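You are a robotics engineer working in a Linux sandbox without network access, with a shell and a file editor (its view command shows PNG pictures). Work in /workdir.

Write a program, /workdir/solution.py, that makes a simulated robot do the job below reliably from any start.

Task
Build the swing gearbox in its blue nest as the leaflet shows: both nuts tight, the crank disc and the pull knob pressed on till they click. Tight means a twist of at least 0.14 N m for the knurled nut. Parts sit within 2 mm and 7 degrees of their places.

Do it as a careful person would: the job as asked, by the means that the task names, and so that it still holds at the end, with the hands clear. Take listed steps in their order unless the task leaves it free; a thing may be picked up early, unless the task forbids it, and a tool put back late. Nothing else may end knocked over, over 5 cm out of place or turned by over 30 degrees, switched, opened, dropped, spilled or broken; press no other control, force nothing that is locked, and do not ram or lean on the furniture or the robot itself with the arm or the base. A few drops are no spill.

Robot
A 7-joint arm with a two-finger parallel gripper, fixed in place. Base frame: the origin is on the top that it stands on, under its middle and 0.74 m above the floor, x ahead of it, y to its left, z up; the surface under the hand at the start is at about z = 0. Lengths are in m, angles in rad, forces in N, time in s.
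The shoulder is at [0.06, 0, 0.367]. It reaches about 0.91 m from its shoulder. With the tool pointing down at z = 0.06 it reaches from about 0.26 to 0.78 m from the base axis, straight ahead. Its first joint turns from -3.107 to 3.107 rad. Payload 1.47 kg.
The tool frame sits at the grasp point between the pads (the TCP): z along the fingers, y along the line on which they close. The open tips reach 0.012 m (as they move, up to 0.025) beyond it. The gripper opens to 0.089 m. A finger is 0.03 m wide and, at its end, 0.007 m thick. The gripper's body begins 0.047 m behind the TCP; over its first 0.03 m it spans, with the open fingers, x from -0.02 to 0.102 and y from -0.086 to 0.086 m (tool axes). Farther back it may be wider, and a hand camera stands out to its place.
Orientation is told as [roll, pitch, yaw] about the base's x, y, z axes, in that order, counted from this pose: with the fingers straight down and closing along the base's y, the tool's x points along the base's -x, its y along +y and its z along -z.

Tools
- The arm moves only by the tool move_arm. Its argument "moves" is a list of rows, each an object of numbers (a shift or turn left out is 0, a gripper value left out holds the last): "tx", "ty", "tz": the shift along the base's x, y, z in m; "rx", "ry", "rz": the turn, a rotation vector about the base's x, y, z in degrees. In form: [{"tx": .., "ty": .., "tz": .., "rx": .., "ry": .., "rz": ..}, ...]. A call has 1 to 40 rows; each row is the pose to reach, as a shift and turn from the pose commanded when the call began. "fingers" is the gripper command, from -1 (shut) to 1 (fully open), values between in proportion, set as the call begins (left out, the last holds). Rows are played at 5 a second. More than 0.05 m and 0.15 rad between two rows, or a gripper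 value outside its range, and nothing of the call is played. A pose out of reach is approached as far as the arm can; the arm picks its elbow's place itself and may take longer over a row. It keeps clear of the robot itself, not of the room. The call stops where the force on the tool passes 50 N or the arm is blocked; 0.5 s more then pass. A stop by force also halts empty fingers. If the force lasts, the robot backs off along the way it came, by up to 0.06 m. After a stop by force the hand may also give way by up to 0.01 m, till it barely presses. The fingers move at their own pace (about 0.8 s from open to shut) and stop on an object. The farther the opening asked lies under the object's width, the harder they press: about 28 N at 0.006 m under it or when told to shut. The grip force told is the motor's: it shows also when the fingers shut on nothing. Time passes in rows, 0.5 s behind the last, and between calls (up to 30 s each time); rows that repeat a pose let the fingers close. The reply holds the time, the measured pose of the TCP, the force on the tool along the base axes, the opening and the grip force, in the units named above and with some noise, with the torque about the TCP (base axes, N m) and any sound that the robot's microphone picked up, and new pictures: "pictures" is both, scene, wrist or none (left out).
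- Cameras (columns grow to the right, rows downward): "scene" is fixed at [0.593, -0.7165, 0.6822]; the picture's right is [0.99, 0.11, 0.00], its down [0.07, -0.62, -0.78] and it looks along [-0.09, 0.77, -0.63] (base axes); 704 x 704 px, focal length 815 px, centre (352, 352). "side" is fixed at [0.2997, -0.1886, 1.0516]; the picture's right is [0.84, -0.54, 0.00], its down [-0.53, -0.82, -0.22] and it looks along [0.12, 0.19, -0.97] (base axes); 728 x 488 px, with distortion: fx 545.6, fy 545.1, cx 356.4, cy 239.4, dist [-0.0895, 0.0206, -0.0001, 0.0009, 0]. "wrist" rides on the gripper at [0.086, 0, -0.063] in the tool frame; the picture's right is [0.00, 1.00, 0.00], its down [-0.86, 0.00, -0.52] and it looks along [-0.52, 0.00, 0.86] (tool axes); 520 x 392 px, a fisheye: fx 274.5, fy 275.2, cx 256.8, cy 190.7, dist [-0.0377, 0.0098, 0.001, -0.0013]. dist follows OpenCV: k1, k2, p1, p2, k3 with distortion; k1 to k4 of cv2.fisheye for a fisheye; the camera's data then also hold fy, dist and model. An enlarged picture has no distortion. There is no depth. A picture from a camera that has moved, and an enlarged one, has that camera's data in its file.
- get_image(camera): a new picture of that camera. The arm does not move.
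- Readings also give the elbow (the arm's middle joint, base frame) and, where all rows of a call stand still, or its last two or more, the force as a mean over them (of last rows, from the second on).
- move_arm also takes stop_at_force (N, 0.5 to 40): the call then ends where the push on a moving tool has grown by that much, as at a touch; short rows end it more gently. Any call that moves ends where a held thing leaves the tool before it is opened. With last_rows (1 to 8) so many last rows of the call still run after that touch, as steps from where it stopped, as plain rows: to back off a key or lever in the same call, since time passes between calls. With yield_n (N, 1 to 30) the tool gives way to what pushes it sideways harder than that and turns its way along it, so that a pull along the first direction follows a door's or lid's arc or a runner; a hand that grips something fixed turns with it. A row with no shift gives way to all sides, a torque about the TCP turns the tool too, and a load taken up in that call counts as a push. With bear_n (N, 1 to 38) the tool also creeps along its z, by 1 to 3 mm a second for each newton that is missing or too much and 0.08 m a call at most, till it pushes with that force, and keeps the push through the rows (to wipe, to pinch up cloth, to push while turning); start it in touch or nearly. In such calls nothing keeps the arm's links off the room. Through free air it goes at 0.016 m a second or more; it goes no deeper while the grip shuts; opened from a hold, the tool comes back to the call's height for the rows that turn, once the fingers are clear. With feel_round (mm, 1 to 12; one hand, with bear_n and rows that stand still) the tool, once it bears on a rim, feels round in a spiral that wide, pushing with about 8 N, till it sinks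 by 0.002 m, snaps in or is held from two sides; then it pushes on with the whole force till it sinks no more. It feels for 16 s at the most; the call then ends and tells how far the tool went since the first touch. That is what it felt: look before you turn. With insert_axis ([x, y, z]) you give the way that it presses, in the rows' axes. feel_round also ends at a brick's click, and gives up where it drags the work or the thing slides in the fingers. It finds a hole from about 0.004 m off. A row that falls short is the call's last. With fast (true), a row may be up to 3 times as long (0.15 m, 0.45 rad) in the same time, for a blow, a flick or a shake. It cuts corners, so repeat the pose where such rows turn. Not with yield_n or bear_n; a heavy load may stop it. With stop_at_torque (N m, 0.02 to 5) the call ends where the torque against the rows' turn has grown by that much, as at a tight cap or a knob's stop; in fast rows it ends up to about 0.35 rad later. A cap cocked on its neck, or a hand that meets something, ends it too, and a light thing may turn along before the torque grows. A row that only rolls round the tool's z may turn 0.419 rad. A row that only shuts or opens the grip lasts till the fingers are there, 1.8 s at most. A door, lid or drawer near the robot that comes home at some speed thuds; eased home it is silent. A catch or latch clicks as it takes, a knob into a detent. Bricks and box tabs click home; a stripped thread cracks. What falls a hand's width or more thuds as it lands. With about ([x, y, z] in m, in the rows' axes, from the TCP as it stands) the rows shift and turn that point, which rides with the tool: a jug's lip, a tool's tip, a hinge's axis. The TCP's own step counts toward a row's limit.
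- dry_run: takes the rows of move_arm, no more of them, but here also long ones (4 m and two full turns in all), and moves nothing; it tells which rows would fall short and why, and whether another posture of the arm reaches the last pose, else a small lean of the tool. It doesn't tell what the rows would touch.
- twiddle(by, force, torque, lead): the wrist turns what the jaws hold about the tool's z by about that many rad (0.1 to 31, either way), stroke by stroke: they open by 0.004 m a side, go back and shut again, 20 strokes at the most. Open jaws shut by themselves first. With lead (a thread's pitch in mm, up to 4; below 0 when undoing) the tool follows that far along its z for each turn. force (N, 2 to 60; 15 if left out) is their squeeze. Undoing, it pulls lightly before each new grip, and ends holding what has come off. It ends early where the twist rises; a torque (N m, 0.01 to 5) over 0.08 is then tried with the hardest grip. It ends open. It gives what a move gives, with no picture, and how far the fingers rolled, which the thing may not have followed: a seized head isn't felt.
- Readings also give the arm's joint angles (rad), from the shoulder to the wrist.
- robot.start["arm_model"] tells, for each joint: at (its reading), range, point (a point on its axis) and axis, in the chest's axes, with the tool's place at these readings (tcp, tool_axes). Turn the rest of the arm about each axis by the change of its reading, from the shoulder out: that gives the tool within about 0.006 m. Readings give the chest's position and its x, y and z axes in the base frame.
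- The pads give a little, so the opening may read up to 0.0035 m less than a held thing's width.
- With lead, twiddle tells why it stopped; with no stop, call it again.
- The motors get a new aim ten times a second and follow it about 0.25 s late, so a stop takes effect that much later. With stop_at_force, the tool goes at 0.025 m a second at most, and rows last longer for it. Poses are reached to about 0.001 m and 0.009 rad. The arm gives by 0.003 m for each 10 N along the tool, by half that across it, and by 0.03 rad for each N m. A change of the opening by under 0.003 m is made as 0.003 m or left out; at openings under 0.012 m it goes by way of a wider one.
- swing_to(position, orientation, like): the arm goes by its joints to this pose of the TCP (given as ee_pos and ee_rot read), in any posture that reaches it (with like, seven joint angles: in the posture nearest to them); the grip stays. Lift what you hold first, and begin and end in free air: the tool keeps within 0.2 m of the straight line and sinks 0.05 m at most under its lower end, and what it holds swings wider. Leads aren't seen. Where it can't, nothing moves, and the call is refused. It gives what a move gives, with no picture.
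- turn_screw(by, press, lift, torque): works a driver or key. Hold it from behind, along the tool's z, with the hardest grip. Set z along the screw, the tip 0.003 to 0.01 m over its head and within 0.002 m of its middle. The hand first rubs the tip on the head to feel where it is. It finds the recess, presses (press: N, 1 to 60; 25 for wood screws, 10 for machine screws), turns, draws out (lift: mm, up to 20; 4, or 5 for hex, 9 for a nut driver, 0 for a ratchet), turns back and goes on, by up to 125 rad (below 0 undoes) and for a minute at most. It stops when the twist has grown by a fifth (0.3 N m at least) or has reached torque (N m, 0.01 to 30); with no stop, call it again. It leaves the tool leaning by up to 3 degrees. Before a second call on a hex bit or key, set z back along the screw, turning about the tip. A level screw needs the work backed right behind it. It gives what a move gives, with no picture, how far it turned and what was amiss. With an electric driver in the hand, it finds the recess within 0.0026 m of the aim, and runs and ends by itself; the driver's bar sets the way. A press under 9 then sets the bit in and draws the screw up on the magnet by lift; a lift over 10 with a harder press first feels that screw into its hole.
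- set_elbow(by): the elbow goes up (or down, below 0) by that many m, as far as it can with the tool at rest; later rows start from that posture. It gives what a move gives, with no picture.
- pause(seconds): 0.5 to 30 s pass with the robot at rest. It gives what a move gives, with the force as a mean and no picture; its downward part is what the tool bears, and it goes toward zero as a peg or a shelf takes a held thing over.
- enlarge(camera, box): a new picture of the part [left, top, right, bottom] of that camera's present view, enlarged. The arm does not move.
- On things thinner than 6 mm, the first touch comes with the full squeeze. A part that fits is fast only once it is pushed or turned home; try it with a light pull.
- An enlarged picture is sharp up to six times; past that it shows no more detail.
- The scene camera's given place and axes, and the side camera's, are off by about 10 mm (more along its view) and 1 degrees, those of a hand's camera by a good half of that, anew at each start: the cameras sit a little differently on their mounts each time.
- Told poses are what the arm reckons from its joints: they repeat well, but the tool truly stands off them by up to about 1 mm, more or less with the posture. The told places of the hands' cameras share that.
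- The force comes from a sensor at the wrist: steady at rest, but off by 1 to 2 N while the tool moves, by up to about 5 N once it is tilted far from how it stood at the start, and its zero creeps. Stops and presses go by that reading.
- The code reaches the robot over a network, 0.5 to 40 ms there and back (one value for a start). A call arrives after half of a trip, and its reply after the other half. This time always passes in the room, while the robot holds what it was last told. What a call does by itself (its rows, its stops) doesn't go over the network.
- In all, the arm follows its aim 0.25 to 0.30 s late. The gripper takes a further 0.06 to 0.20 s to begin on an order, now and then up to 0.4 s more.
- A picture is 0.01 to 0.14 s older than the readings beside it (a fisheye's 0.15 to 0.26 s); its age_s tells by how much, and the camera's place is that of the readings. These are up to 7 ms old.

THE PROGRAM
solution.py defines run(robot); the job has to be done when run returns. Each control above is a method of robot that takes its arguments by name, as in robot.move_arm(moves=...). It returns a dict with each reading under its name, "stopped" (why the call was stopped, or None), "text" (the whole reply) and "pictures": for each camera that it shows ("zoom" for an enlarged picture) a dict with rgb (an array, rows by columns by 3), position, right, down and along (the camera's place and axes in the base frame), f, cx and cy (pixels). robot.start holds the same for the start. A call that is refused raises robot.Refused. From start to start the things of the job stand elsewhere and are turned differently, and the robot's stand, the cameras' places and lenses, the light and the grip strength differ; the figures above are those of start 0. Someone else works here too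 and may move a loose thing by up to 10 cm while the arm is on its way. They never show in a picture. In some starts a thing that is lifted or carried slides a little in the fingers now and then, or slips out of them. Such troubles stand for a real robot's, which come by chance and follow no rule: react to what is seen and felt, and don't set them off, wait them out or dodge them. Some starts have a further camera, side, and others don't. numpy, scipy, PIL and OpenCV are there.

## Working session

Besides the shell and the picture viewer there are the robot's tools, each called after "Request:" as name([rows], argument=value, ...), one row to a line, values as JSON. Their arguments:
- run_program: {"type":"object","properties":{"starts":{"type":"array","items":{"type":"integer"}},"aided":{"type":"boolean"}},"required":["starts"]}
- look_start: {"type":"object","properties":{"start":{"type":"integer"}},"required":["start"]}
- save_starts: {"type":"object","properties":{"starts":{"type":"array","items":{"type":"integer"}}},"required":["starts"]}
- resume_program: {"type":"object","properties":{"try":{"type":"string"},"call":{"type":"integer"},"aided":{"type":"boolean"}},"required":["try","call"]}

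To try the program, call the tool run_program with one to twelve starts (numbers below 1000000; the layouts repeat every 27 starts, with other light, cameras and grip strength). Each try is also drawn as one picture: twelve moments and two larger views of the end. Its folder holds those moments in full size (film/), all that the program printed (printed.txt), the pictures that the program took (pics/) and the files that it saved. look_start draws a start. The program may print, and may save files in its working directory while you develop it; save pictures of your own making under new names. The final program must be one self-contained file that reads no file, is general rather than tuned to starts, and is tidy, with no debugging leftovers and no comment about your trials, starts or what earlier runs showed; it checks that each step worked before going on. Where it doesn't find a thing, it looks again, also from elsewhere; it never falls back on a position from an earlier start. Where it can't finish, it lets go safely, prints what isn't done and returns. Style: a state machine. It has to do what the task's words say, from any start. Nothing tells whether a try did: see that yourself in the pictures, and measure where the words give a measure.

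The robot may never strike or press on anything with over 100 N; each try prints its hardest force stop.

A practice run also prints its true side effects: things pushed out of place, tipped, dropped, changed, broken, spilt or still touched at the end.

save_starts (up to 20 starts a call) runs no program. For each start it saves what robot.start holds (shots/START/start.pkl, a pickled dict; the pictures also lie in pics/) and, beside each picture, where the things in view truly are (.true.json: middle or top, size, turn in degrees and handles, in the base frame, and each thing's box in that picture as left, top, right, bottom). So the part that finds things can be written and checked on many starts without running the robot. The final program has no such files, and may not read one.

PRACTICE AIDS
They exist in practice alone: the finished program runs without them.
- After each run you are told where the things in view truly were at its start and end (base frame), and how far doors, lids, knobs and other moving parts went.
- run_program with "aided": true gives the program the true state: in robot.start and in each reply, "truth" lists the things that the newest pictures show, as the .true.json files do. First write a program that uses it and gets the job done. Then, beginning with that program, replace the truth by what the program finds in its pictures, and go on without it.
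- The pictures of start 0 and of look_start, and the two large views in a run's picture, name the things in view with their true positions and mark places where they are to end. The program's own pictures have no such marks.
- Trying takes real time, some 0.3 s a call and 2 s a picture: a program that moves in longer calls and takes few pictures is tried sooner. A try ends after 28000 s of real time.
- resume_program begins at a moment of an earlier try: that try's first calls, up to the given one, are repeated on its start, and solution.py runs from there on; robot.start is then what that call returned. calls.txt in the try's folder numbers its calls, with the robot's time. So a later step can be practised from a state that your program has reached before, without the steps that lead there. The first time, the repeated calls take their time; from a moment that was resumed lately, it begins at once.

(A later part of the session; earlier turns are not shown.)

```bash
cd /workdir && cat src/c_vis.py src/d_arm.py
```

```text
# ---------------------------------------------------------------- pictures

@dataclass
class Patch:
    """A patch of colour: its place (x along its length), size, pixels, and how much mat lies round it."""
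    pose: np.ndarray
    length: float
    width: float
    area: np.ndarray
    on_mat: float


class View:
    """One picture, its camera, and its colours as they compare with the bench's mat."""

    def __init__(self, picture, mat=None):
        self.rgb = picture['rgb']
        self.size = np.array(self.rgb.shape[1::-1])
        self.told = self.eye = frame(picture['right'], picture['down'], picture['along'], picture['position'])
        self.focal = np.array([picture['f'], picture.get('fy', picture['f'])])
        self.centre = np.array([picture['cx'], picture['cy']])
        self.fisheye, self.dist = picture.get('model') == 'fisheye', picture.get('dist', (0, 0))
        self.hand = []
        self.smooth = cv2.GaussianBlur(self.rgb.astype(np.float32), (0, 0), 0.9)
        red, green, blue = np.moveaxis(np.log(self.smooth + 6), -1, 0)
        tint = np.dstack([red - green, blue - green, green])
        greenish = (red - green < -0.3) & (blue < green) & (green > 3.4)
        self.mat = np.median(tint[greenish], 0) if greenish.mean() > 0.02 or mat is None else mat
        self.tint = tint - self.mat

    def bend(self, r):
        """The distance from the picture's centre, over the focal length, for a ray of slope r."""
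        r = np.arctan(r) if self.fisheye else r
        return r * (1 + self.dist[0] * r ** 2 + self.dist[1] * r ** 4)

    def pixels(self, points):
        """The pixels of points given in the camera's frame."""
        slope = points[..., :2] / np.maximum(points[..., 2:], 1e-4)
        r = np.linalg.norm(slope, axis=-1, keepdims=True) + 1e-12
        return self.centre + self.focal * slope * self.bend(r) / r

    def project(self, points):
        return self.pixels(apply(inverse(self.eye), points))

    def ground(self, pixels, height=0.0):
        """Where the rays of these pixels meet a level plane."""
        bent = (np.asarray(pixels, float) - self.centre) / self.focal
        radius = np.linalg.norm(bent, axis=-1, keepdims=True) + 1e-12
        slopes = np.tan(np.linspace(0, 1.4 if self.fisheye else 1.1, 400))
        slope = bent / radius * np.interp(radius, self.bend(slopes), slopes)
        rays = np.concatenate([slope, np.ones_like(radius)], -1) @ self.eye[:3, :3].T
        return self.eye[:3, 3] + rays * (height - self.eye[2, 3]) / np.minimum(rays[..., 2:], -1e-3)

    def inside(self, pixels, border=2):
        return np.all((pixels > border) & (pixels < self.size - 1 - border), -1)

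    def scale(self, point):
        """Pixels to the metre at a point."""
        return self.focal[0] / max(apply(inverse(self.eye), point)[2], 0.01)

    def hidden(self, points, bodies):
        hidden = np.zeros(len(points), bool)
        for body in bodies + self.hand:
            T = inverse(body.pose)
            slack = 0.8 * MM if any(body is hand for hand in self.hand) else -0.2 * MM
            hidden |= body.shape.hides(apply(T, points), apply(T, self.eye[:3, 3]), slack)
        return hidden

    def mask(self, colour):
        """The pixels of a named colour."""
        red, blue, light = np.moveaxis(self.tint, -1, 0)
        neutral = (red > 0.27) & (red < 0.85) & (blue > -0.12) & (blue < 0.42)
        if colour == 'mat':
            return (red < 0.27) & (np.abs(blue - 0.3 * red) < 0.17)
        if colour == 'blue':
            return (blue > 0.45) & (red < 0.45)
        if colour == 'red':
            return (red > 0.95) & (blue > -0.3)
        if colour == 'yellow':
            return blue < -0.35
        if colour == 'black':
            return neutral & (light < -0.6)
        if colour == 'cream':
            return (red > 0.2) & (red < 0.75) & (blue > -0.2) & (blue < 0.11)
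        if colour == 'white':
            return neutral & (light > -0.2)
        return neutral

    def silhouette(self, mask):
        """The view with no other edges than those of a mask."""
        view = copy.copy(self)
        view.smooth = cv2.GaussianBlur(np.dstack([np.float32(mask) * 100] * 3), (0, 0), 1.5)
        return view

    def outline(self, body):
        """The pixels that a body covers."""
        mask = np.zeros(self.rgb.shape[:2], np.uint8)
        T, border = inverse(self.eye) @ body.pose, np.float32([(0, 0), (1, 0), (1, 1), (0, 1)] * self.size)
        for hull in body.shape.hulls:
            points = apply(T, hull)
            points = points[points[:, 2] > 0.01]
            if len(points) > 2:
                area, shown = cv2.intersectConvexConvex(cv2.convexHull(np.float32(self.pixels(points))), border)
                if area > 0:
                    cv2.fillConvexPoly(mask, np.int32(shown * 8), 1, shift=3)
        return mask > 0

    def clear(self, bodies=()):
        """The pixels that neither the hand nor any of these bodies covers."""
        covered = np.zeros(self.rgb.shape[:2], np.uint8)
        for body in [*self.hand, *bodies]:
            covered |= self.outline(body)
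        return cv2.dilate(covered, np.ones((7, 7))) == 0

    def sample(self, image, points):
        """An image's values at the pixels of some points; 0 outside the picture."""
        pixels = self.project(points)
        column, row = np.moveaxis(np.clip(np.rint(pixels), 0, self.size - 1).astype(int), -1, 0)
        return image[row, column] * self.inside(pixels, 0)

    def patches(self, mask, height, closing=1):
        """The connected patches of a mask, as they would lie on a level plane."""
        mask = cv2.morphologyEx(np.uint8(mask), cv2.MORPH_CLOSE, np.ones((2 * closing + 1,) * 2))
        mat = self.mask('mat')
        found = []
        for contour in cv2.findContours(mask, cv2.RETR_EXTERNAL, cv2.CHAIN_APPROX_NONE)[0]:
            if len(contour) < 8:
                continue
            border = np.float32(self.ground(contour[:, 0], height)[:, :2] / MM)
            (x, y), sides, angle = cv2.minAreaRect(border)
            area = cv2.drawContours(np.zeros_like(mask), [contour], 0, 1, -1)
            ring = cv2.dilate(area, np.ones((11, 11))) > cv2.dilate(area, np.ones((5, 5)))
            found.append(Patch(flat(x * MM, y * MM, height, (angle + 90 * (sides[1] > sides[0])) * DEG),
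                               max(sides) * MM, min(sides) * MM, area > 0, mat[ring].mean() if ring.any() else 0.0))
        return found

    def contrasts(self, pixels, normals, width, run):
        """Colour steps along each normal, averaged over a run of edge: their strengths and offsets."""
        offsets = np.arange(-width - 2, width + 3)
        across = pixels[:, None] + offsets[:, None] * normals[:, None]
        tangents = normals[:, None, ::-1] * [1, -1]
        profile = np.mean([cv2.remap(self.smooth, np.float32(across + s * run * tangents), None, cv2.INTER_LINEAR,
                                     borderMode=cv2.BORDER_REPLICATE) for s in np.linspace(-1, 1, 7)], 0)
        change = profile[:, 2:] - profile[:, :-2]
        step = np.sqrt((change ** 2).mean(2) + 4 * change.var(2))
        before, here, after = step[:, :-2], step[:, 1:-1], step[:, 2:]
        contrast = here / (profile[:, 2:-2].mean(2) + 40)
        strength = ((here >= before) & (here > after)) * contrast ** 2 / (contrast ** 2 + 0.05 ** 2)
        shift = np.clip((after - before) / (2 * (2 * here - before - after) + 1e-6), -0.5, 0.5)
        return strength, offsets[2:-2] + shift


class Edges:
    """The visible edges of a body in a view, and how they move with the unknowns of a fit."""

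    def __init__(self, view, body, blockers, places):
        eye = inverse(places[0])[:3, 3]
        points, tangents = body.shape.edges(eye)
        pixels = view.pixels(apply(places[0], points))
        keep = view.inside(pixels) & (apply(places[0], points)[:, 2] > 0.01)
        keep[keep] = ~view.hidden(apply(body.pose, points[keep]),
                                  [body] + [b for b in blockers if b.shape is not body.shape])
        points, tangents, self.pixels = points[keep], tangents[keep], pixels[keep]
        self.normals = unit(view.pixels(apply(places[0], points + 1e-4 * tangents)) - self.pixels)[:, ::-1] * [1, -1]
        self.motion = np.stack([((view.pixels(apply(T, points)) - self.pixels) * self.normals).sum(1)
                                for T in places[1:]], 1)
        self.view, self.scale = view, view.scale(body.middle)
        self.noise = np.full(len(points), np.hypot(0.6, 0.12 * MM * self.scale))

    def measure(self, width):
        return self.view.contrasts(self.pixels, self.normals, width, max(1.5, 0.9 * MM * self.scale))


def fit(scene, spread, blockers=()):
    """Finds the unknowns x for which the edges of scene(x) lie on edges in the pictures.

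    scene(x) lists (view, camera pose, body); spread is how far from 0 each unknown may well be.
    Gives x and the share of the edges that were found.
    """
    spread = np.asarray(spread, float)
    random, u, support = np.random.default_rng(0), np.zeros(len(spread)), 0.0
    for reach in (1.0, 0.2, 0.0):
        trials = [scene((u + d) * spread) for d in np.vstack([0 * u, 0.02 * np.eye(len(u))])]
        groups = [Edges(sights[0][0], sights[0][2], list(blockers), [inverse(eye) @ b.pose for _, eye, b in sights])
                  for sights in zip(*trials)]
        groups = [g for g in groups if len(g.pixels) > 5]
        if not groups:
            return u * spread, 0.0
        J = np.vstack([g.motion for g in groups]) / 0.02
        noise = np.concatenate([g.noise for g in groups])
        weight = np.concatenate([np.full(len(g.noise), min(1, 60 / len(g.noise))) for g in groups])
        sway = reach * np.linalg.norm(J, axis=1)
        width = int(np.clip(2.5 * np.percentile(sway, 90) + 3 * noise.max(), 4, 90))
        strength, offset = map(np.vstack, zip(*[g.measure(width) for g in groups]))
        blur = np.maximum(noise, 0.12 * sway)
        starts = [0 * u]
        if reach:
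            sigma = float(np.median(blur))
            table = np.minimum(cv2.GaussianBlur(np.float32(strength), (2 * int(3 * sigma) + 1, 1), sigma) * 2.5 * sigma, 1)
            tries = reach * random.normal(size=(2000, len(u))) * random.uniform(0.3, 1.3, (2000, 1))
            some = slice(None, None, 1 + len(J) // 500)
            column = np.clip(np.rint(tries @ J[some].T).astype(int) + width, 0, 2 * width)
            merit = table[some][np.arange(column.shape[1]), column] @ weight[some]
            starts += list(tries[np.argsort(-merit)[:4]])
        results = []
        for d in starts:
            for sigma in np.linspace(1.5 * blur, noise, 8):
                error = offset - (J @ d)[:, None]
                likely = strength ** 2 * np.exp(-0.5 * (error / sigma[:, None]) ** 2)
                total = likely.sum(1) + 1e-9
                w = weight * total / (total + 0.15) / sigma ** 2
                pull = J.T @ (w * (likely * error).sum(1) / total) - (u + d)
                d = d + np.linalg.solve(J.T @ (w[:, None] * J) + np.eye(len(u)), pull)
            found = (strength * np.exp(-0.5 * ((offset - (J @ d)[:, None]) / (1.5 * noise[:, None])) ** 2)).max(1)
            results.append((found @ weight - 0.25 * (u + d) @ (u + d), found @ weight / weight.sum(), d))
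        _, support, d = max(results, key=lambda result: result[0])
        u = u + d
    return u * spread, support


def fit_body(body, views, shift, turn=(0, 0, 0), blockers=(), axes=np.eye(3)):
    """Fits a body's pose, free to shift along and to turn about the given axes by about so much.

    The pose is as the last view has it; the cameras of the others may be a little off against that.
    """
    def moved(x):
        return Body(body.shape, shifted(turned(body.pose, axes @ x[3:6], body.middle), axes @ x[:3]))

    def scene(x):
        trial, drifts = moved(x), np.r_[x[6:], 0, 0, 0].reshape(-1, 3)
        return [(view, shifted(view.eye, drift), trial) for view, drift in zip(views, drifts)]

    x, support = fit(scene, np.r_[shift, turn, [0.4 * MM] * 3 * (len(views) - 1)], blockers)
    return moved(x), support


def by_mark(kind, body, views):
    """The body, turned about its axis so that its mark is where the views show it."""
    if not kind.mark:
        return body
    sign, points = kind.mark
    poses = body.pose @ kind.symmetry
    redness = [sum(view.sample(view.tint[..., 0], apply(T, np.array(points) * MM)).mean() for view in views)
               for T in poses]
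    return Body(body.shape, poses[np.argmax(sign * np.array(redness))])


def find_nest(views):
    """The pose of the blue patch most like the nest, but for half a turn; or None."""
    found = []
    for view in views:
        for patch in view.patches(view.mask('blue'), 10 * MM):
            misfit = abs(np.log(patch.length / 0.175 + 1e-9)) + abs(np.log(patch.width / 0.09 + 1e-9))
            if misfit < 0.8 and patch.on_mat > 0.3 and np.linalg.norm((patch.pose[:3, 3] - SHOULDER)[:2]) < 0.85:
                found.append((misfit - 0.3 * patch.on_mat, shifted(patch.pose, -10 * MM * Z)))
    return min(found, key=lambda item: item[0])[1] if found else None


def find_leaflet(views, nest):
    """The leaflet's pose, from the line where its paper meets the mat behind the nest; or None."""
    xs = np.linspace(-205, 205, 28)
    paper = [(x, 6, 6) for x in xs] + [(x, 6, 6) for x in (-205, -198, 198, 205) for _ in range(3)]
    mat = [(x, -8, 0) for x in xs] + [(x, 2, 0) for x in (-222, -215, 215, 222) for _ in range(3)]
    points, sign = np.array(paper + mat) * MM, np.repeat([1, -1], len(paper))
    images = [cv2.blur(np.float32(1 - 2 * view.mask('mat')) * view.clear(ROBOT), (3, 3)) for view in views]
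    random, best, spread = np.random.default_rng(0), np.array([0, 0.17, 0]), np.array([0.2, 0.1, 0.22])
    for count in (5000, 1200, 500):
        x, y, yaw = (best + spread * random.uniform(-1, 1, (count, 3))).T[..., None]
        at = apply(nest, np.stack([x + np.cos(yaw) * points[:, 0] - np.sin(yaw) * points[:, 1],
                                   y + np.sin(yaw) * points[:, 0] + np.cos(yaw) * points[:, 1],
                                   0 * x + points[:, 2]], -1))
        seen = np.clip(sum(view.sample(image, at) for view, image in zip(views, images)), -1, 1)
        merit = (seen * sign).mean(1)
        best, spread = np.c_[x, y, yaw][merit.argmax()], spread * [0.35, 0.15, 0.2]
    if merit.max() < 0.6:
        return None
    board = Body(LEAFLET.shape, nest @ flat(best[0], best[1], 0, best[2]) @ LEAFLET.pose)
    board, _ = fit_body(board, views, (4 * MM, 2 * MM, 0.1 * MM), (0, 0, 0.7 * DEG), ROBOT, nest[:3, :3])
    return board.pose @ inverse(LEAFLET.pose)


# ---------------------------------------------------------------- the arm

class Chain:
    """The arm's kinematics, for many postures at once."""

    FLIP = 2.65                                 # the fifth joint with the wrist flipped, for near work

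    def __init__(self, start):
        model, chest = start['arm_model'], np.array(start['chest position'])
        self.zero = np.array(model['at'])
        self.points = np.array(model['point']) + chest
        self.axes = unit(np.array(model['axis']))
        self.tool = frame(*model['tool_axes'], model['tcp'] + chest)
        self.low, self.high = np.array(model['range']).T
        self.low[3] = 0.33                      # the elbow stays on this side of straight
        self.twists = np.zeros((7, 4, 4))
        for twist, point, axis in zip(self.twists, self.points, self.axes):
            twist[:3, :3] = np.cross(np.eye(3), axis)
            twist[:3, 3] = np.cross(point, axis)

    def forward(self, q):
        """The tool's poses, and a point and the direction of each joint's axis."""
        T = np.tile(np.eye(4), (len(q), 1, 1))
        points, axes = [], []
        for i, twist in enumerate(self.twists):
            points.append(T[:, :3, :3] @ self.points[i] + T[:, :3, 3])
            axes.append(T[:, :3, :3] @ self.axes[i])
            a = (q[:, i] - self.zero[i])[:, None, None]
            T = T @ (np.eye(4) + np.sin(a) * twist + (1 - np.cos(a)) * twist @ twist)
        return T @ self.tool, np.stack(points, 1), np.stack(axes, 1)

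    def postures(self, tools):
        """The ways to reach tool poses, with the wrist plain or flipped: the pose's index, joints, strain."""
        tools = np.asarray(tools)
        bearing = np.arctan2(tools[:, 1, 3], tools[:, 0, 3] - SHOULDER[0])
        upright = Rotation.from_rotvec(np.cross(-tools[:, :3, 2], Z)).apply(tools[:, :3, 0])
        roll = bearing - np.arctan2(upright[:, 1], upright[:, 0])
        seeds = []
        for flip, bend in [(0, 0.8), (self.FLIP, -0.5), (-self.FLIP, -0.5)]:
            seeds.append(np.tile([0, 0.3, 0, 2.1, flip, bend, 0], (len(tools), 1)))
            seeds[-1][:, 0], seeds[-1][:, 6] = bearing, wrap(roll - flip)
        index = np.tile(np.arange(len(tools)), 3)
        q, strain = self.solve(tools[index], np.vstack(seeds))
        found = np.isfinite(strain)
        return index[found], q[found], strain[found]

    def solve(self, tools, seeds):
        """Joint angles for tool poses, near the seeds, and their strain (infinite if out of reach)."""
        tools = np.asarray(tools)
        q = seeds + np.zeros((len(tools), 7))
        margin = np.array([0.2, 0.2, 0.2, 0.2, 0.2, 0.2, 0.25])
        weight = np.array([0, 0, 0.4, 0, 0.2, 0, 0])
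        flipped = np.abs(q[:, 4]) > np.pi / 2
        easy = np.outer(flipped * np.sign(q[:, 4]) * self.FLIP, np.arange(7) == 4)
        for _ in range(30):
            T, points, axes = self.forward(q)
            miss = np.hstack([400 * (tools[:, :3, 3] - T[:, :3, 3]),
                              50 * np.cross(T[:, :3, :3], tools[:, :3, :3], axis=1).sum(2)])
            J = np.concatenate([400 * np.cross(axes, T[:, None, :3, 3] - points), 100 * axes], 2)
            excess = q - np.clip(q, self.low + margin, self.high - margin)
            stiffness = weight + 0.05 + 150 * (excess != 0)
            step = np.linalg.solve(J @ J.transpose(0, 2, 1) + stiffness[:, None] * np.eye(7),
                                   J @ miss[..., None] - (weight * (q - easy) + 150 * excess)[..., None])[..., 0]
            q = q + step * np.minimum(1, 0.25 / (np.abs(step).max(1, keepdims=True) + 1e-9))
            if np.abs(step).max() < 2e-3:
                break
        strain = (3 * weight * (q - easy) ** 2 + 150 * excess ** 2).sum(1) + 0.3 * flipped
        strain += 3 * np.maximum(0.9 - q[:, 3], 0) ** 2 + 10 * np.maximum(q[:, 3] - 2.8, 0) ** 2
        reached = (np.linalg.norm(miss, axis=1) < 0.5) & (np.abs(q[:, 2]) < 0.9)
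        reached &= np.all((q > self.low + 0.08) & (q < self.high - 0.08), 1)
        return q, np.where(reached, strain, np.inf)

    def link_balls(self, q):
        """Centres and radii of balls that cover the forearm and the wrist."""
        points = self.forward(q)[1]
        forearm = [points[:, 3] + s * (points[:, 4] - points[:, 3]) for s in np.linspace(0, 0.8, 5)]
        return np.stack(forearm + [points[:, 4], points[:, 6]], 1), np.array([0.06] * 5 + [0.07, 0.055])


def effort(start, end):
    """How much of a way it is from one posture to another; a flip of the wrist counts extra."""
    return 0.45 * np.abs(end - start).max(-1) + 3 * (np.abs(end[..., 4] - start[..., 4]) > 1.5)


class Trouble(Exception):
    """A step that did not work; the state machine decides what follows."""


class Arm:
    """Moves the hand, clear of what is known to stand about."""

    CLUTTER = 0.040                             # no loose part stands higher
    MARGIN = 0.015
    UNKNOWN = 0.285                             # nor does the leaflet

    def __init__(self, robot):
        self.robot = robot
        self.chain = Chain(robot.start)
        self.floor = self.UNKNOWN               # the height that the hand stays over in free air
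        self.furniture = []                     # bodies that the whole arm keeps clear of
        self.work = []                          # bodies that the hand only passes over
        self.load = None                        # the held body, in the tool's frame
        self.clicked = False                    # whether a click has been heard since this was last cleared
        self.read(robot.start)

    def read(self, reply):
        self.tool = pose(reply['ee_pos'], Rotation.from_euler('xyz', reply['ee_rot']).as_rotvec()) @ DOWN
        self.q = np.array(reply['joint angles'])
        self.opening = reply['opening']
        self.clicked |= any(sound in str(reply.get('heard')) for sound in ('snap', 'click'))
        self.still = False
        return reply

    def rest(self):
        """Lets the arm come to rest, as a picture is older than the readings beside it."""
        if not self.still:
            self.read(self.robot.pause(seconds=0.5))
            self.still = True

    def play(self, tools, **options):
        """Plays rows through these poses. They are counted from the measured pose, which undoes its sag."""
        rows = [dict(zip(('tx', 'ty', 'tz', 'rx', 'ry', 'rz'),
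                         np.r_[T[:3, 3] - self.tool[:3, 3], turn_between(self.tool, T) / DEG].tolist()))
                for T in tools]
        if 'opening' in options:
            options['fingers'] = float(np.clip(2 * options.pop('opening') / FULL_OPENING - 1, -1, 1))
        return self.read(self.robot.move_arm(moves=rows, **options))

    def line(self, goal, step=0.03, rest=0, **options):
        """Goes straight to a pose."""
        turn, shift = turn_between(self.tool, goal), goal[:3, 3] - self.tool[:3, 3]
        count = int(np.clip(np.ceil(max(np.linalg.norm(shift) / step, np.linalg.norm(turn) / 0.14)), 1, 36))
        shares = np.r_[np.arange(1, count + 1) / count, np.ones(rest)]
        return self.play([shifted(turned(self.tool, s * turn), s * shift) for s in shares], **options)

    def stay(self, rows, **options):
        return self.play([self.tool] * rows, **options)

    def open_to(self, opening):
        if abs(opening - self.opening) > 2 * MM:
            self.stay(1, opening=opening)

    def feel_to(self, goal, near, step=0.005):
        """Goes straight for a pose till it meets something; a stop farther off than near is tried once more."""
        for _ in range(2):
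            stopped = self.line(goal, step, stop_at_force=3.5)['stopped']
            if not stopped or gap_between(self.tool, goal) < near or self.dropped():
                break
        return stopped

    def dropped(self):
        return self.load is not None and self.opening < 2.5 * MM

    def rise(self, direction=Z):
        """Draws the hand back into free air. A held thing that resists is let go."""
        for _ in range(3):
            goal = self.cleared([self.tool], direction, self.opening, self.load)[0]
            if gap_between(self.tool, goal) < 1.5 * MM:
                break
            stopped = self.line(goal, 0.012, **({} if self.load is None else {'stop_at_force': 12}))['stopped']
            if stopped and self.load is not None and not self.dropped():
                self.load = None
                self.open_to(self.opening + 7 * MM)
                raise Trouble('the part would not come up')

    def settle(self, goal):
        """Trims the pose till the measured one is the goal."""
        for _ in range(3):
            if gap_between(self.tool, goal) < 0.2 * MM and twist_between(self.tool, goal) < 0.25 * DEG:
                break
            self.line(goal)

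    def cleared(self, tools, backs, opening, load):
        """These poses, each drawn back along its direction till the hand and its load are in free air."""
        tools = np.array(tools)
        for _ in range(40):
            lack = 5 * MM - room(tools, opening, self.work, self.floor, load)
            if lack.max() < 0.5 * MM:
                break
            tools[:, :3, 3] += backs * np.maximum(lack, 0)[:, None]
        return tools

    def arm_room(self, q):
        centres, radii = self.chain.link_balls(q)
        gaps = centres[..., 2] - self.floor
        for body in self.furniture + ROBOT[::2]:
            gaps = np.minimum(gaps, body.distance(centres))
        return (gaps - radii).min(1)

    def free_room(self, q, opening):
        """The gap in free air at each posture; over the bench a small one counts as enough."""
        tools = self.chain.forward(q)[0]
        low = room(tools, opening, self.work, self.floor, self.load) + self.MARGIN - 3 * MM
        beside = room(tools, opening, self.furniture + ROBOT, load=self.load)
        return np.minimum.reduce([low, beside, self.arm_room(q)])

    def route(self, start, end):
        """Postures to swing through from start to end, or None."""
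        needed = min(self.MARGIN, *self.free_room(np.array([start, end]), self.opening) - 2 * MM)
        for vias in self.detours(start, end):
            stops = np.array([start, *vias, end])
            legs = np.linspace(stops[:-1], stops[1:], 48, axis=1)
            tips = [self.chain.forward(leg)[0][:, :3, 3] for leg in legs]
            direct = all(np.linalg.norm(p - np.linspace(p[0], p[-1], len(p)), axis=1).max() < 0.16
                         and p[:, 2].min() > min(p[0, 2], p[-1, 2]) - 0.035 for p in tips)
            if direct and self.free_room(np.vstack(legs), self.opening).min() >= needed:
                return stops[1:]
        return None

    def detours(self, start, end):
        """Ever wider ways between two postures, as lists of postures on the way."""
        yield []
        for rise, shares in [(0.015, [0.5]), (0.04, [0.5]), (0.03, [0.3, 0.7]), (0.09, [0.5]), (0.05, [0, 0.5, 1]),
                             (0.12, [0.1, 0.5, 0.9]), (0.2, [0, 0.5, 1]), (0.3, [0, 0.5, 1])]:
            share = np.array(shares)[:, None]
            seeds = start + share * (end - start)
            tools = self.chain.forward(seeds)[0]
            ends = self.chain.forward(np.array([start, end]))[0][:, 2, 3]
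            tools[:, 2, 3] = ends[0] + share[:, 0] * (ends[1] - ends[0]) + rise
            for out in (0, 0.06, -0.06, -0.15):
                vias, strain = self.chain.solve([shifted(T, out * outward(T[:3, 3])) for T in tools], seeds)
                if np.isfinite(strain).all():
                    yield vias

    def travel(self, goal, q):
        """Goes through free air to a pose, in the posture q. Tells whether there was a way."""
        if np.abs(q - self.q).max() < 0.35 and gap_between(self.tool, goal) < 0.02:
            self.line(goal)
            return True
        stops = self.route(self.q, q)
        if stops is None:
            return False
        for tool, like in zip([*self.chain.forward(stops)[0][:-1], goal], stops):
            orientation = Rotation.from_matrix((tool @ DOWN)[:3, :3]).as_euler('xyz')
            try:
                reply = self.robot.swing_to(position=tool[:3, 3].tolist(), orientation=orientation.tolist(),
                                            like=like.tolist())
            except self.robot.Refused:
                return False
            if self.read(reply)['stopped']:
                raise Trouble('stopped on the way: ' + reply['stopped'])
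        return gap_between(self.tool, goal) < 5 * MM

    def take(self, ways):
        """Travels to the start of the best of these ways that it can get to; gives that way, or None."""
        for way in sorted(ways, key=lambda way: way.cost + 0.3 * effort(self.q, way.q))[:6]:
            if self.travel(way.before, way.q):
                return way
        return None

    def reach_best(self, tools, costs):
        """Travels to the cheapest of these poses that is free and in reach. Tells whether there was a way."""
        tools = np.asarray(tools)
        index, q, strain = self.chain.postures(tools)
        costs = np.asarray(costs)[index] + strain + effort(self.q, q)
        costs[self.free_room(q, self.opening) < 0.8 * self.MARGIN] = np.inf
        return any(np.isfinite(costs[i]) and self.travel(tools[index[i]], q[i]) for i in np.argsort(costs)[:8])
```

```bash
cd /workdir && cat src/e_eyes.py src/f_bench.py src/g_plan.py
```

```text
# ---------------------------------------------------------------- the cameras

class Eyes:
    """Takes pictures, and brings the hand's camera to where it sees a point."""

    def __init__(self, robot, arm):
        self.robot, self.arm = robot, arm
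        self.first = {name: View(picture) for name, picture in robot.start['pictures'].items()}
        self.lens = self.first['wrist']
        self.mount = inverse(arm.tool) @ self.lens.told     # the hand's camera in the tool's frame, as told
        self.trim = pose()                                  # and how it really sits against that
        self.on_hand(self.lens)
        self.trim_by_fingers([self.lens])

    def on_hand(self, view):
        view.eye = view.told @ self.trim
        view.tool, view.opening = view.told @ inverse(self.mount), self.arm.opening
        view.hand = [Body(hand_shape(view.opening), view.tool)]
        return view

    def picture(self, camera='wrist'):
        if camera != 'wrist':
            return View(self.robot.get_image(camera=camera)['pictures'][camera], self.first[camera].mat)
        self.arm.rest()
        return self.on_hand(View(self.robot.get_image(camera=camera)['pictures'][camera], self.lens.mat))

    def close_up(self, point, radius):
        """An enlarged picture, by the hand's camera, of a ball round a point."""
        self.arm.rest()
        seen = apply(inverse(self.arm.tool @ self.mount @ self.trim), point)
        half = np.clip(self.lens.focal[0] * np.arctan(radius / np.linalg.norm(seen)), 44, self.lens.size[1] / 2 - 2)
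        middle = np.clip(self.lens.pixels(seen), half, self.lens.size - half)
        reply = self.robot.enlarge(camera='wrist', box=np.r_[middle - half, middle + half].tolist())
        return self.on_hand(View(reply['pictures']['zoom'], self.lens.mat))

    def try_to_see(self, point, distance, angles, facing=None):
        """Brings the camera to that distance from a point, which it sees at one of these angles to the tool.

        The camera looks along facing as nearly as it can. Tells whether there was a way.
        """
        tools, eyes, costs = [], [], []
        for yaw, angle, lean in itertools.product(np.arange(0, 360, 20), angles, (-30, -15, 0, 15, 30, 45)):
            tool = pose(turn=np.cross(outward(point), Z) * lean * DEG) @ flat(0, 0, 0, yaw * DEG) @ DOWN
            sight = tool[:3, :3] @ [-np.sin(angle * DEG), 0, np.cos(angle * DEG)]
            eyes.append(point - distance * sight)
            tools.append(shifted(tool, eyes[-1] - apply(tool, self.mount[:3, 3])))
            costs.append(0.03 * abs(lean) + 10 * max(0, 0.75 + sight[2])
                         + (0 if facing is None else 8 * (1 + unit(tool[:3, 0] * [1, 1, 0]) @ facing)))
        lines = np.linspace(eyes, np.tile(point, (len(eyes), 1)), 40)[:-5]
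        for body in self.arm.furniture + ROBOT:
            costs = np.where(body.distance(lines).min(0) < 12 * MM, np.inf, costs)
        return self.arm.reach_best(tools, costs)

    def go_and_see(self, *where):
        if not self.try_to_see(*where):
            raise Trouble('there is no way to a good view')

    def retrim(self, trim, views):
        self.trim = trim
        for view in views:
            view.eye = view.told @ trim

    def trim_by_fingers(self, views):
        """Finds roughly how the camera sits, from where it sees the fingers."""
        sights = [(copy.copy(view), Body(fingers_shape(view.opening), view.tool)) for view in views]
        for view, _ in sights:
            view.hand = []
        x, _ = fit(lambda x: [(view, view.told @ pose(x[:3], x[3:]), fingers) for view, fingers in sights],
                   np.r_[5 * MM, 5 * MM, 10 * MM, [0.5 * DEG] * 3])
        self.retrim(pose(x[:3], x[3:]), views)

    def trim_by_nest(self, views, nests):
        """Refines how the camera sits so that the nest, as each view has it, is in one place; gives that place."""
        tips = apply(inverse(self.mount), fingers_shape(FULL_OPENING).points[::25])
        corners, level = NEST.points[::40], flat(*nests[-1][:2, 3], 0, yaw_of(nests[-1]))
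        spread = np.r_[[3 * MM] * 3, [0.6 * DEG] * 3, 0.01, 0.01, MM, 0.05, [0.5 * MM] * 3 * len(views)]

        def moved(x):
            return self.trim @ pose(x[:3], x[3:6]), level @ flat(*x[6:10])

        def misfit(u):
            trim, nest = moved(u * spread)
            errors = [self.lens.pixels(apply(inverse(trim), tips)) - self.lens.pixels(apply(inverse(self.trim), tips))]
            for view, seen, drift in zip(views, nests, (u * spread)[10:].reshape(-1, 3)):
                eye = shifted(view.told @ trim, drift)
                errors.append(view.pixels(apply(inverse(eye) @ nest, corners)) - view.project(apply(seen, corners)))
            return np.r_[u, np.vstack(errors).ravel()]

        trim, nest = moved(least_squares(misfit, 0 * spread).x * spread)
        self.retrim(trim, views)
        return nest


# ---------------------------------------------------------------- the bench

def hull_of(mask):
    """The convex hull of a mask's larger patches."""
    points = cv2.findNonZero(cv2.erode(np.uint8(mask), np.ones((5, 5))))
    hull = np.zeros(mask.shape, np.uint8)
    return (hull if points is None else cv2.fillConvexPoly(hull, cv2.convexHull(points), 1)) > 0


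def grown(mask, pixels):
    """A mask, grown (or shrunk, below 0) by so many pixels."""
    if pixels < 0:
        return ~grown(~mask, -pixels)
    return cv2.distanceTransform(np.uint8(~mask), cv2.DIST_L2, 3) <= pixels


def weighed(image, stencil):
    return cv2.filter2D(image, -1, stencil, borderType=cv2.BORDER_REPLICATE)


class Bench:
    """The nest and the racks, what has been built so far, and a map of the loose things round them."""

    CELL = 2 * MM
    CORNER = np.array([-0.6, -0.5])
    LIKENESS = np.float32([0, 0, 0.45, 1])      # of the four layers to the part that is sought

    def __init__(self, nest, plate, furniture):
        self.nest, self.racks, self.furniture = Body(NEST, nest), Body(RACKS, nest), furniture
        self.plate = plate
        self.built = [Body(PLATE, pose())]      # in the plate's frame
        xs, ys = np.meshgrid(*[np.arange(low, -low, self.CELL) for low in self.CORNER])
        self.grid = apply(nest, np.dstack([xs, ys, 0 * xs]))
        self.taken = np.ones(xs.shape, bool)    # cells that have not been seen to be free
        self.gaps = np.zeros(xs.shape)

    def assembly(self, plate=None):
        return [Body(body.shape, (self.plate if plate is None else plate) @ body.pose) for body in self.built]

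    def fixtures(self):
        return [self.nest, self.racks, *self.assembly()]

    def surface(self, points):
        """The height of what a part would rest on under these points; thin pins do not count."""
        heights = np.arange(0.5, 40) * MM
        columns = (np.asarray(points) * [1, 1, 0])[..., None, None, :] + np.outer(heights, Z)
        columns = columns + np.array([X, -X, Y, -Y])[:, None] * 2.6 * MM
        solid = np.any([body.distance(columns) < 0 for body in self.fixtures()], 0)
        return np.where(solid, heights + 0.5 * MM, 0).max(-1).min(-1)

    def settled(self, body):
        """The body as it would come to rest from there, tipping over any edge under it."""
        points = body.points[::3]
        arms = points - body.middle
        best = linprog([1, 0, 0], -np.c_[np.ones(len(arms)), arms[:, 1], -arms[:, 0]],
                       points[:, 2] - self.surface(points), bounds=[(None, None), (-0.45, 0.45), (-0.45, 0.45)]).x
        return Body(body.shape, shifted(turned(body.pose, np.r_[best[1:], 0], body.middle), best[0] * Z))

    def layers(self, view, colour):
        """For each pixel: 0 hidden, 1 background, 2 some loose thing, 3 a loose thing of this colour."""
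        background = view.mask('mat') | (view.mask('blue') & ~view.clear([self.nest]))
        background |= view.mask('cream') & ~view.clear([self.racks])
        free = view.clear(ROBOT + self.furniture[:1]) & hull_of(background)
        free &= view.clear(self.assembly()) | (view.mask(colour) if colour in ('yellow', 'red', 'black') else False)
        return np.uint8(free) * (1 + ~background + (~background & view.mask(colour)))

    def note(self, view, part=None):
        """Brings the map up to date with a view; the part that is about to be taken is left out."""
        layers = self.layers(view, 'grey')
        known = ~view.clear(self.fixtures())
        if part is not None:
            known |= grown(view.outline(part), 3 * MM * view.scale(part.middle))
        layers[known & view.clear()] = 1
        seen = view.sample(layers, self.grid + 3 * MM * Z)
        loose = cv2.morphologyEx(np.uint8(seen > 1), cv2.MORPH_OPEN, np.ones((3, 3)))
        self.taken = np.where(seen > 0, loose > 0, self.taken)
        self.gaps = (cv2.distanceTransform(np.uint8(~self.taken), cv2.DIST_L2, 5) - 0.5) * self.CELL

    def distance(self, points):
        """The distance from points to the loose things on the map."""
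        cells = np.rint((apply(inverse(self.nest.pose), points)[..., :2] - self.CORNER) / self.CELL).astype(int)
        column, row = np.moveaxis(np.clip(cells, 0, np.array(self.gaps.shape[::-1]) - 1), -1, 0)
        return np.maximum(self.gaps[row, column], points[..., 2] - Arm.CLUTTER + 3 * MM)

    def stencils(self, outline):
        """For each turn of an outline on the grid: the turn, its inside and a band round it."""
        half = int(np.linalg.norm(outline) * MM / 2 / self.CELL) + 6
        u, v = np.meshgrid(*[np.arange(-half, half + 1) * self.CELL / MM] * 2)
        for yaw in np.arange(0, np.pi, 10 * DEG if len(outline) > 1 else np.pi):
            a, b = u * np.cos(yaw) + v * np.sin(yaw), v * np.cos(yaw) - u * np.sin(yaw)
            out = np.hypot(a, b) - outline[0] / 2
            if len(outline) > 1:
                out = np.maximum(np.abs(a) - outline[0] / 2, np.abs(b) - outline[1] / 2)
            yield yaw, *[np.float32(mask / mask.sum()) for mask in (out < -0.5, (out > 2.5) & (out < 9))]

    def leads(self, kind, views, least=0.45):
        """The places where these views show something like a part of this kind, best first."""
        layers = np.array([view.sample(self.layers(view, kind.colour), self.grid + kind.face * MM * Z) for view in views])
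        count = (layers > 0).sum(0)
        like = np.float32(self.LIKENESS[layers].sum(0) / np.maximum(count, 1))
        inner, outer = np.where(count, like, np.float32(0.2)), np.where(count, like, np.float32(0.3))
        yaws, scores = zip(*[(yaw, weighed(inner, inside) - weighed(outer, band))
                             for yaw, inside, band in self.stencils(kind.outline)])
        score, turn, found = np.max(scores, 0), np.argmax(scores, 0), []
        while len(found) < 4 and score.max() > least:
            cell = np.unravel_index(score.argmax(), score.shape)
            point = self.grid[cell]
            found.append(flat(*point[:2], self.surface(point), yaw_of(self.nest.pose) + yaws[turn[cell]]))
            score[np.linalg.norm(self.grid - point, axis=2) < 0.8 * kind.outline[0] * MM] = 0
        return found

    def likeness(self, kind, body, view):
        """How well the body's outline in a view is filled with its colour and set off from what is round it."""
        layers, outline = self.layers(view, kind.colour), view.outline(body)
        pixels = MM * view.scale(body.middle)
        inside, band = grown(outline, -0.5 * pixels), grown(outline, 3.5 * pixels) & ~grown(outline, pixels)
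        values = np.where(layers, self.LIKENESS[layers], 0.5)
        return values[inside].mean() - values[band].mean() if inside.any() and band.any() else 0.0

    def identify(self, kind, place, views):
        """The part, in the pose that best explains what the views show at a place; or None."""
        def tried(body, shift, rise, tilt, handicap):
            yaw = 5 * DEG if kind.mark or angle_between(body.pose[:3, 2], Z) > 20 * DEG else 0
            body, support = fit_body(by_mark(kind, body, views), pictures, np.array([shift, shift, rise]) * MM,
                                     (tilt * DEG, tilt * DEG, yaw), self.fixtures())
            likeness = min(self.likeness(kind, body, view) for view in views)
            return support + likeness - handicap, support, likeness, body

        pictures = [view.silhouette(self.layers(view, kind.colour) == 3) if kind.shiny else view for view in views]
        trials = [tried(kind.lying(place), 2.5, 0.7, 0.2, 0)]
        settled = self.settled(trials[0][-1])
        if kind.tilt(settled.pose) > 2 * DEG or gap_between(settled.pose, trials[0][-1].pose) > 2.5 * MM:
            trials.append(tried(settled, 1.5, 1.5, 3, 0))
        trials.append(tried(max(trials, key=lambda trial: trial[0])[-1], 2.5, 3, 7, 0.26 / len(views)))
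        if max(trial[0] for trial in trials) < 1.15:
            trials += [tried(kind.lying(place @ spin, tilt), 3, 1, 2, 0.1)
                       for tilt in kind.falls for spin in SPINS[::36 if tilt == 180 else 2]]
        _, support, likeness, body = max(trials, key=lambda trial: trial[0])
        debug('identify', kind.name, [np.round(t[1:3], 2).tolist() for t in trials[:3]], len(trials), round(support, 2), round(likeness, 2), body.middle, round(kind.tilt(body.pose) / DEG))
        return by_mark(kind, body, views) if support + likeness > 0.9 and likeness > 0.45 else None

    def sight(self, view, blockers=()):
        """The poses of the plate and the nest as this view has them; notes how the plate now lies in the nest."""
        def moved(x):
            return shifted(turned(pose(), x[3:6], self.nest.middle), x[:3]), self.plate @ flat(x[6], x[7], 0, x[8])

        def scene(x):
            drift, plate = moved(x)
            return [(view, view.eye, Body(b.shape, drift @ b.pose)) for b in (self.nest, *self.assembly(plate))]

        spread = np.r_[[MM] * 3, [0.15 * DEG] * 3, 0.7 * MM, 0.7 * MM, 0.5 * DEG]
        x, support = fit(scene, spread, [*blockers, self.nest, *self.assembly()])
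        debug('sight', round(support, 2), np.round(x / np.r_[[MM] * 3, [DEG] * 3, MM, MM, DEG], 2))
        if support < 0.25:
            raise Trouble('the nest was not seen well')
        drift, self.plate = moved(x)
        return drift @ self.plate, drift @ self.nest.pose


# ---------------------------------------------------------------- choosing poses

@dataclass
class Way:
    """A pose for the hand, the pose in free air that it is reached from, and the arm's posture there."""
    cost: float
    index: int
    goal: np.ndarray
    before: np.ndarray
    q: np.ndarray


class Planner:
    """Chooses how to take a part and how to put it down, by clearance, reach and uprightness."""

    SLACK = 9 * MM                              # by how much the fingers are wider than a part they pass
    LEAN = 47 * DEG                             # the most that the hand leans
    REGRIP = 9.0                                # the demerit of putting a part down to take it anew
    STROKE = 2.62                               # how far the wrist rolls in a stroke of twiddle

    def __init__(self, arm, bench):
        self.arm, self.bench = arm, bench

    def ways(self, goals, openings, bodies, lean=LEAN, load=None, upward=False):
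        """The ways to these poses from free air, along the fingers or straight down, best first."""
        arm, goals = self.arm, np.asarray(goals)
        leans = np.arccos(np.clip(-goals[:, 2, 2], -1, 1))
        index = np.flatnonzero(leans < lean)
        for opening in openings:
            index = index[room(goals[index], opening, [], 0.0) > 0.7 * MM]
        if not len(index):
            return []
        backs = np.tile(Z, (len(index), 1)) if upward else -goals[index, :3, 2]
        befores = arm.cleared(goals[index], backs, max(openings), load)
        gap = np.min([room(goals[index], opening, bodies) for opening in openings]
                     + [room(goals[index] + share * (befores - goals[index]), max(openings), bodies)
                        for share in (0.2, 0.45)], 0)
        beside = np.min([room(T, max(openings), arm.furniture + ROBOT) for T in (goals[index], befores)], 0)
        costs = 4 * np.maximum(1 - gap / (5 * MM), 0) ** 2 + 4 * np.maximum(1 - beside / 0.025, 0) ** 2
        free = (gap > 0.3 * MM) & (beside > 5 * MM)
        if not free.any():
            return []
        index, befores, costs = index[free], befores[free], costs[free] + 0.05 * leans[index[free]] / DEG
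        which, q, strain = arm.chain.postures(goals[index])
        if not len(which):
            return []
        above, more = arm.chain.solve(befores[which], q)
        costs = costs[which] + np.maximum(strain, more)
        costs[np.minimum(arm.arm_room(q), arm.arm_room(above)) < 0.01] = np.inf
        return [Way(costs[i], index[which[i]], goals[index[which[i]]], befores[which[i]], above[i])
                for i in np.argsort(costs) if np.isfinite(costs[i])]

    def seatings(self, step, tool, width):
        """The ways to seat a part that the tool holds so; one for each of its symmetric turns at the most."""
        bench, kind, screwed = self.bench, step.kind, step.fastening == 'screw'
        if screwed and np.linalg.norm(tool[:2, 3] - tool[:2, 2] * (tool[2, 3] - 8 * MM) / tool[2, 2]) > 2 * MM:
            return []
        goals = shifted(bench.plate @ step.seat, step.landing * MM * Z) @ kind.symmetry @ tool
        ways = self.ways(goals, (width, width + 7 * MM), [bench.nest, *bench.assembly()], (5 if screwed else 25) * DEG,
                         Body(kind.shape, inverse(tool)), upward=True)
        if screwed:
            rolls = np.array([flat(0, 0, 0, a) for a in np.linspace(0, self.STROKE, 10)])
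            ways = [way for way in ways if way.q[6] < self.arm.chain.high[6] - self.STROKE - 0.2
                    and room(way.goal @ rolls, width + 8 * MM, self.arm.furniture + ROBOT).min() > 8 * MM]
        return ways

    def pickings(self, step, part):
        """Grips and ways to take a part, best first. Those from which it can be seated directly are preferred."""
        kind, found = step.kind, []

        def least(grip):
            return grip.cost + (grip.pitch > 25 * DEG) * (self.REGRIP + 0.1 * max(grip.pitch - self.LEAN, 0) / DEG)

        for grip in sorted(kind.grips, key=least):
            if found and least(grip) > 0.8 * min(way.cost for _, way in found):
                break
            ways = self.ways(part.pose @ kind.symmetry @ grip.tool, (grip.width, grip.width + self.SLACK),
                             [*self.bench.fixtures(), self.bench])
            seatings = self.seatings(step, grip.tool, grip.width) if ways else []
            for way in ways:
                onward = [seating.cost + kind.misturn(seating.index, way.index) + 0.3 * effort(way.q, seating.q)
                          for seating in seatings]
                way.cost += least(grip) + min(onward + [self.REGRIP * (grip.pitch <= 25 * DEG)])
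                found.append((grip, way))
        return sorted(found, key=lambda item: item[1].cost + 0.3 * effort(self.arm.q, item[1].q))

    def pressings(self, cap, height, opening, spins):
        """The ways to set the fingertips on the top of a cap; if the hand must lean, it leans across their edge."""
        top = apply(cap.pose, height * Z)
        goals = [turned(flat(*top, yaw_of(cap.pose)) @ spin, np.cross(outward(top), Z) * lean * DEG)
                 @ DOWN @ pose(-fingertip(opening) * Z) for lean in (0, 4, 8, 12) for spin in spins]
        ways = self.ways(goals, (opening,), self.bench.assembly(), upward=True)
        for way in ways:
            way.cost += 20 * abs(way.goal[2, 0])
        return ways

    def set_downs(self, kind, load, width):
        """The ways to put the held part down on a free spot, as nearly upright as the hand can lean."""
        bench, tool = self.bench, self.arm.tool
        upright = min((pose(turn=Y * lean * DEG) @ DOWN for lean in sorted(range(-45, 46), key=abs)),
                      key=lambda T: round(kind.tilt(T @ load.pose) / (1.5 * DEG)))
        height = max(-apply(upright, load.points)[:, 2].min(), MM - room([upright], width, [], 0.0)[0])
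        upright = shifted(upright, np.r_[-apply(upright, load.middle)[:2], height])
        spots = bench.grid[::10, ::10].reshape(-1, 3)
        gaps = np.min([body.distance(spots + 3 * MM * Z) for body in [bench, *bench.fixtures()]], 0)
        gaps = np.min([gaps, *[body.distance(spots + 0.07 * Z) - 0.06 for body in bench.furniture + ROBOT]], 0)
        costs = (np.linalg.norm(spots - tool[:3, 3], axis=1) + 5 * np.maximum(kind.shape.radius + 0.05 - gaps, 0)
                 + 3 * np.maximum(np.abs(np.linalg.norm((spots - SHOULDER)[:, :2], axis=1) - 0.45) - 0.12, 0))
        goals = [pose(spot * [1, 1, 0]) @ spin @ upright for spot in spots[np.argsort(costs)[:8:2]] for spin in SPINS[::2]]
        return self.ways(goals, (width, width + self.SLACK), [*bench.fixtures(), bench], load=load, upward=True)
```

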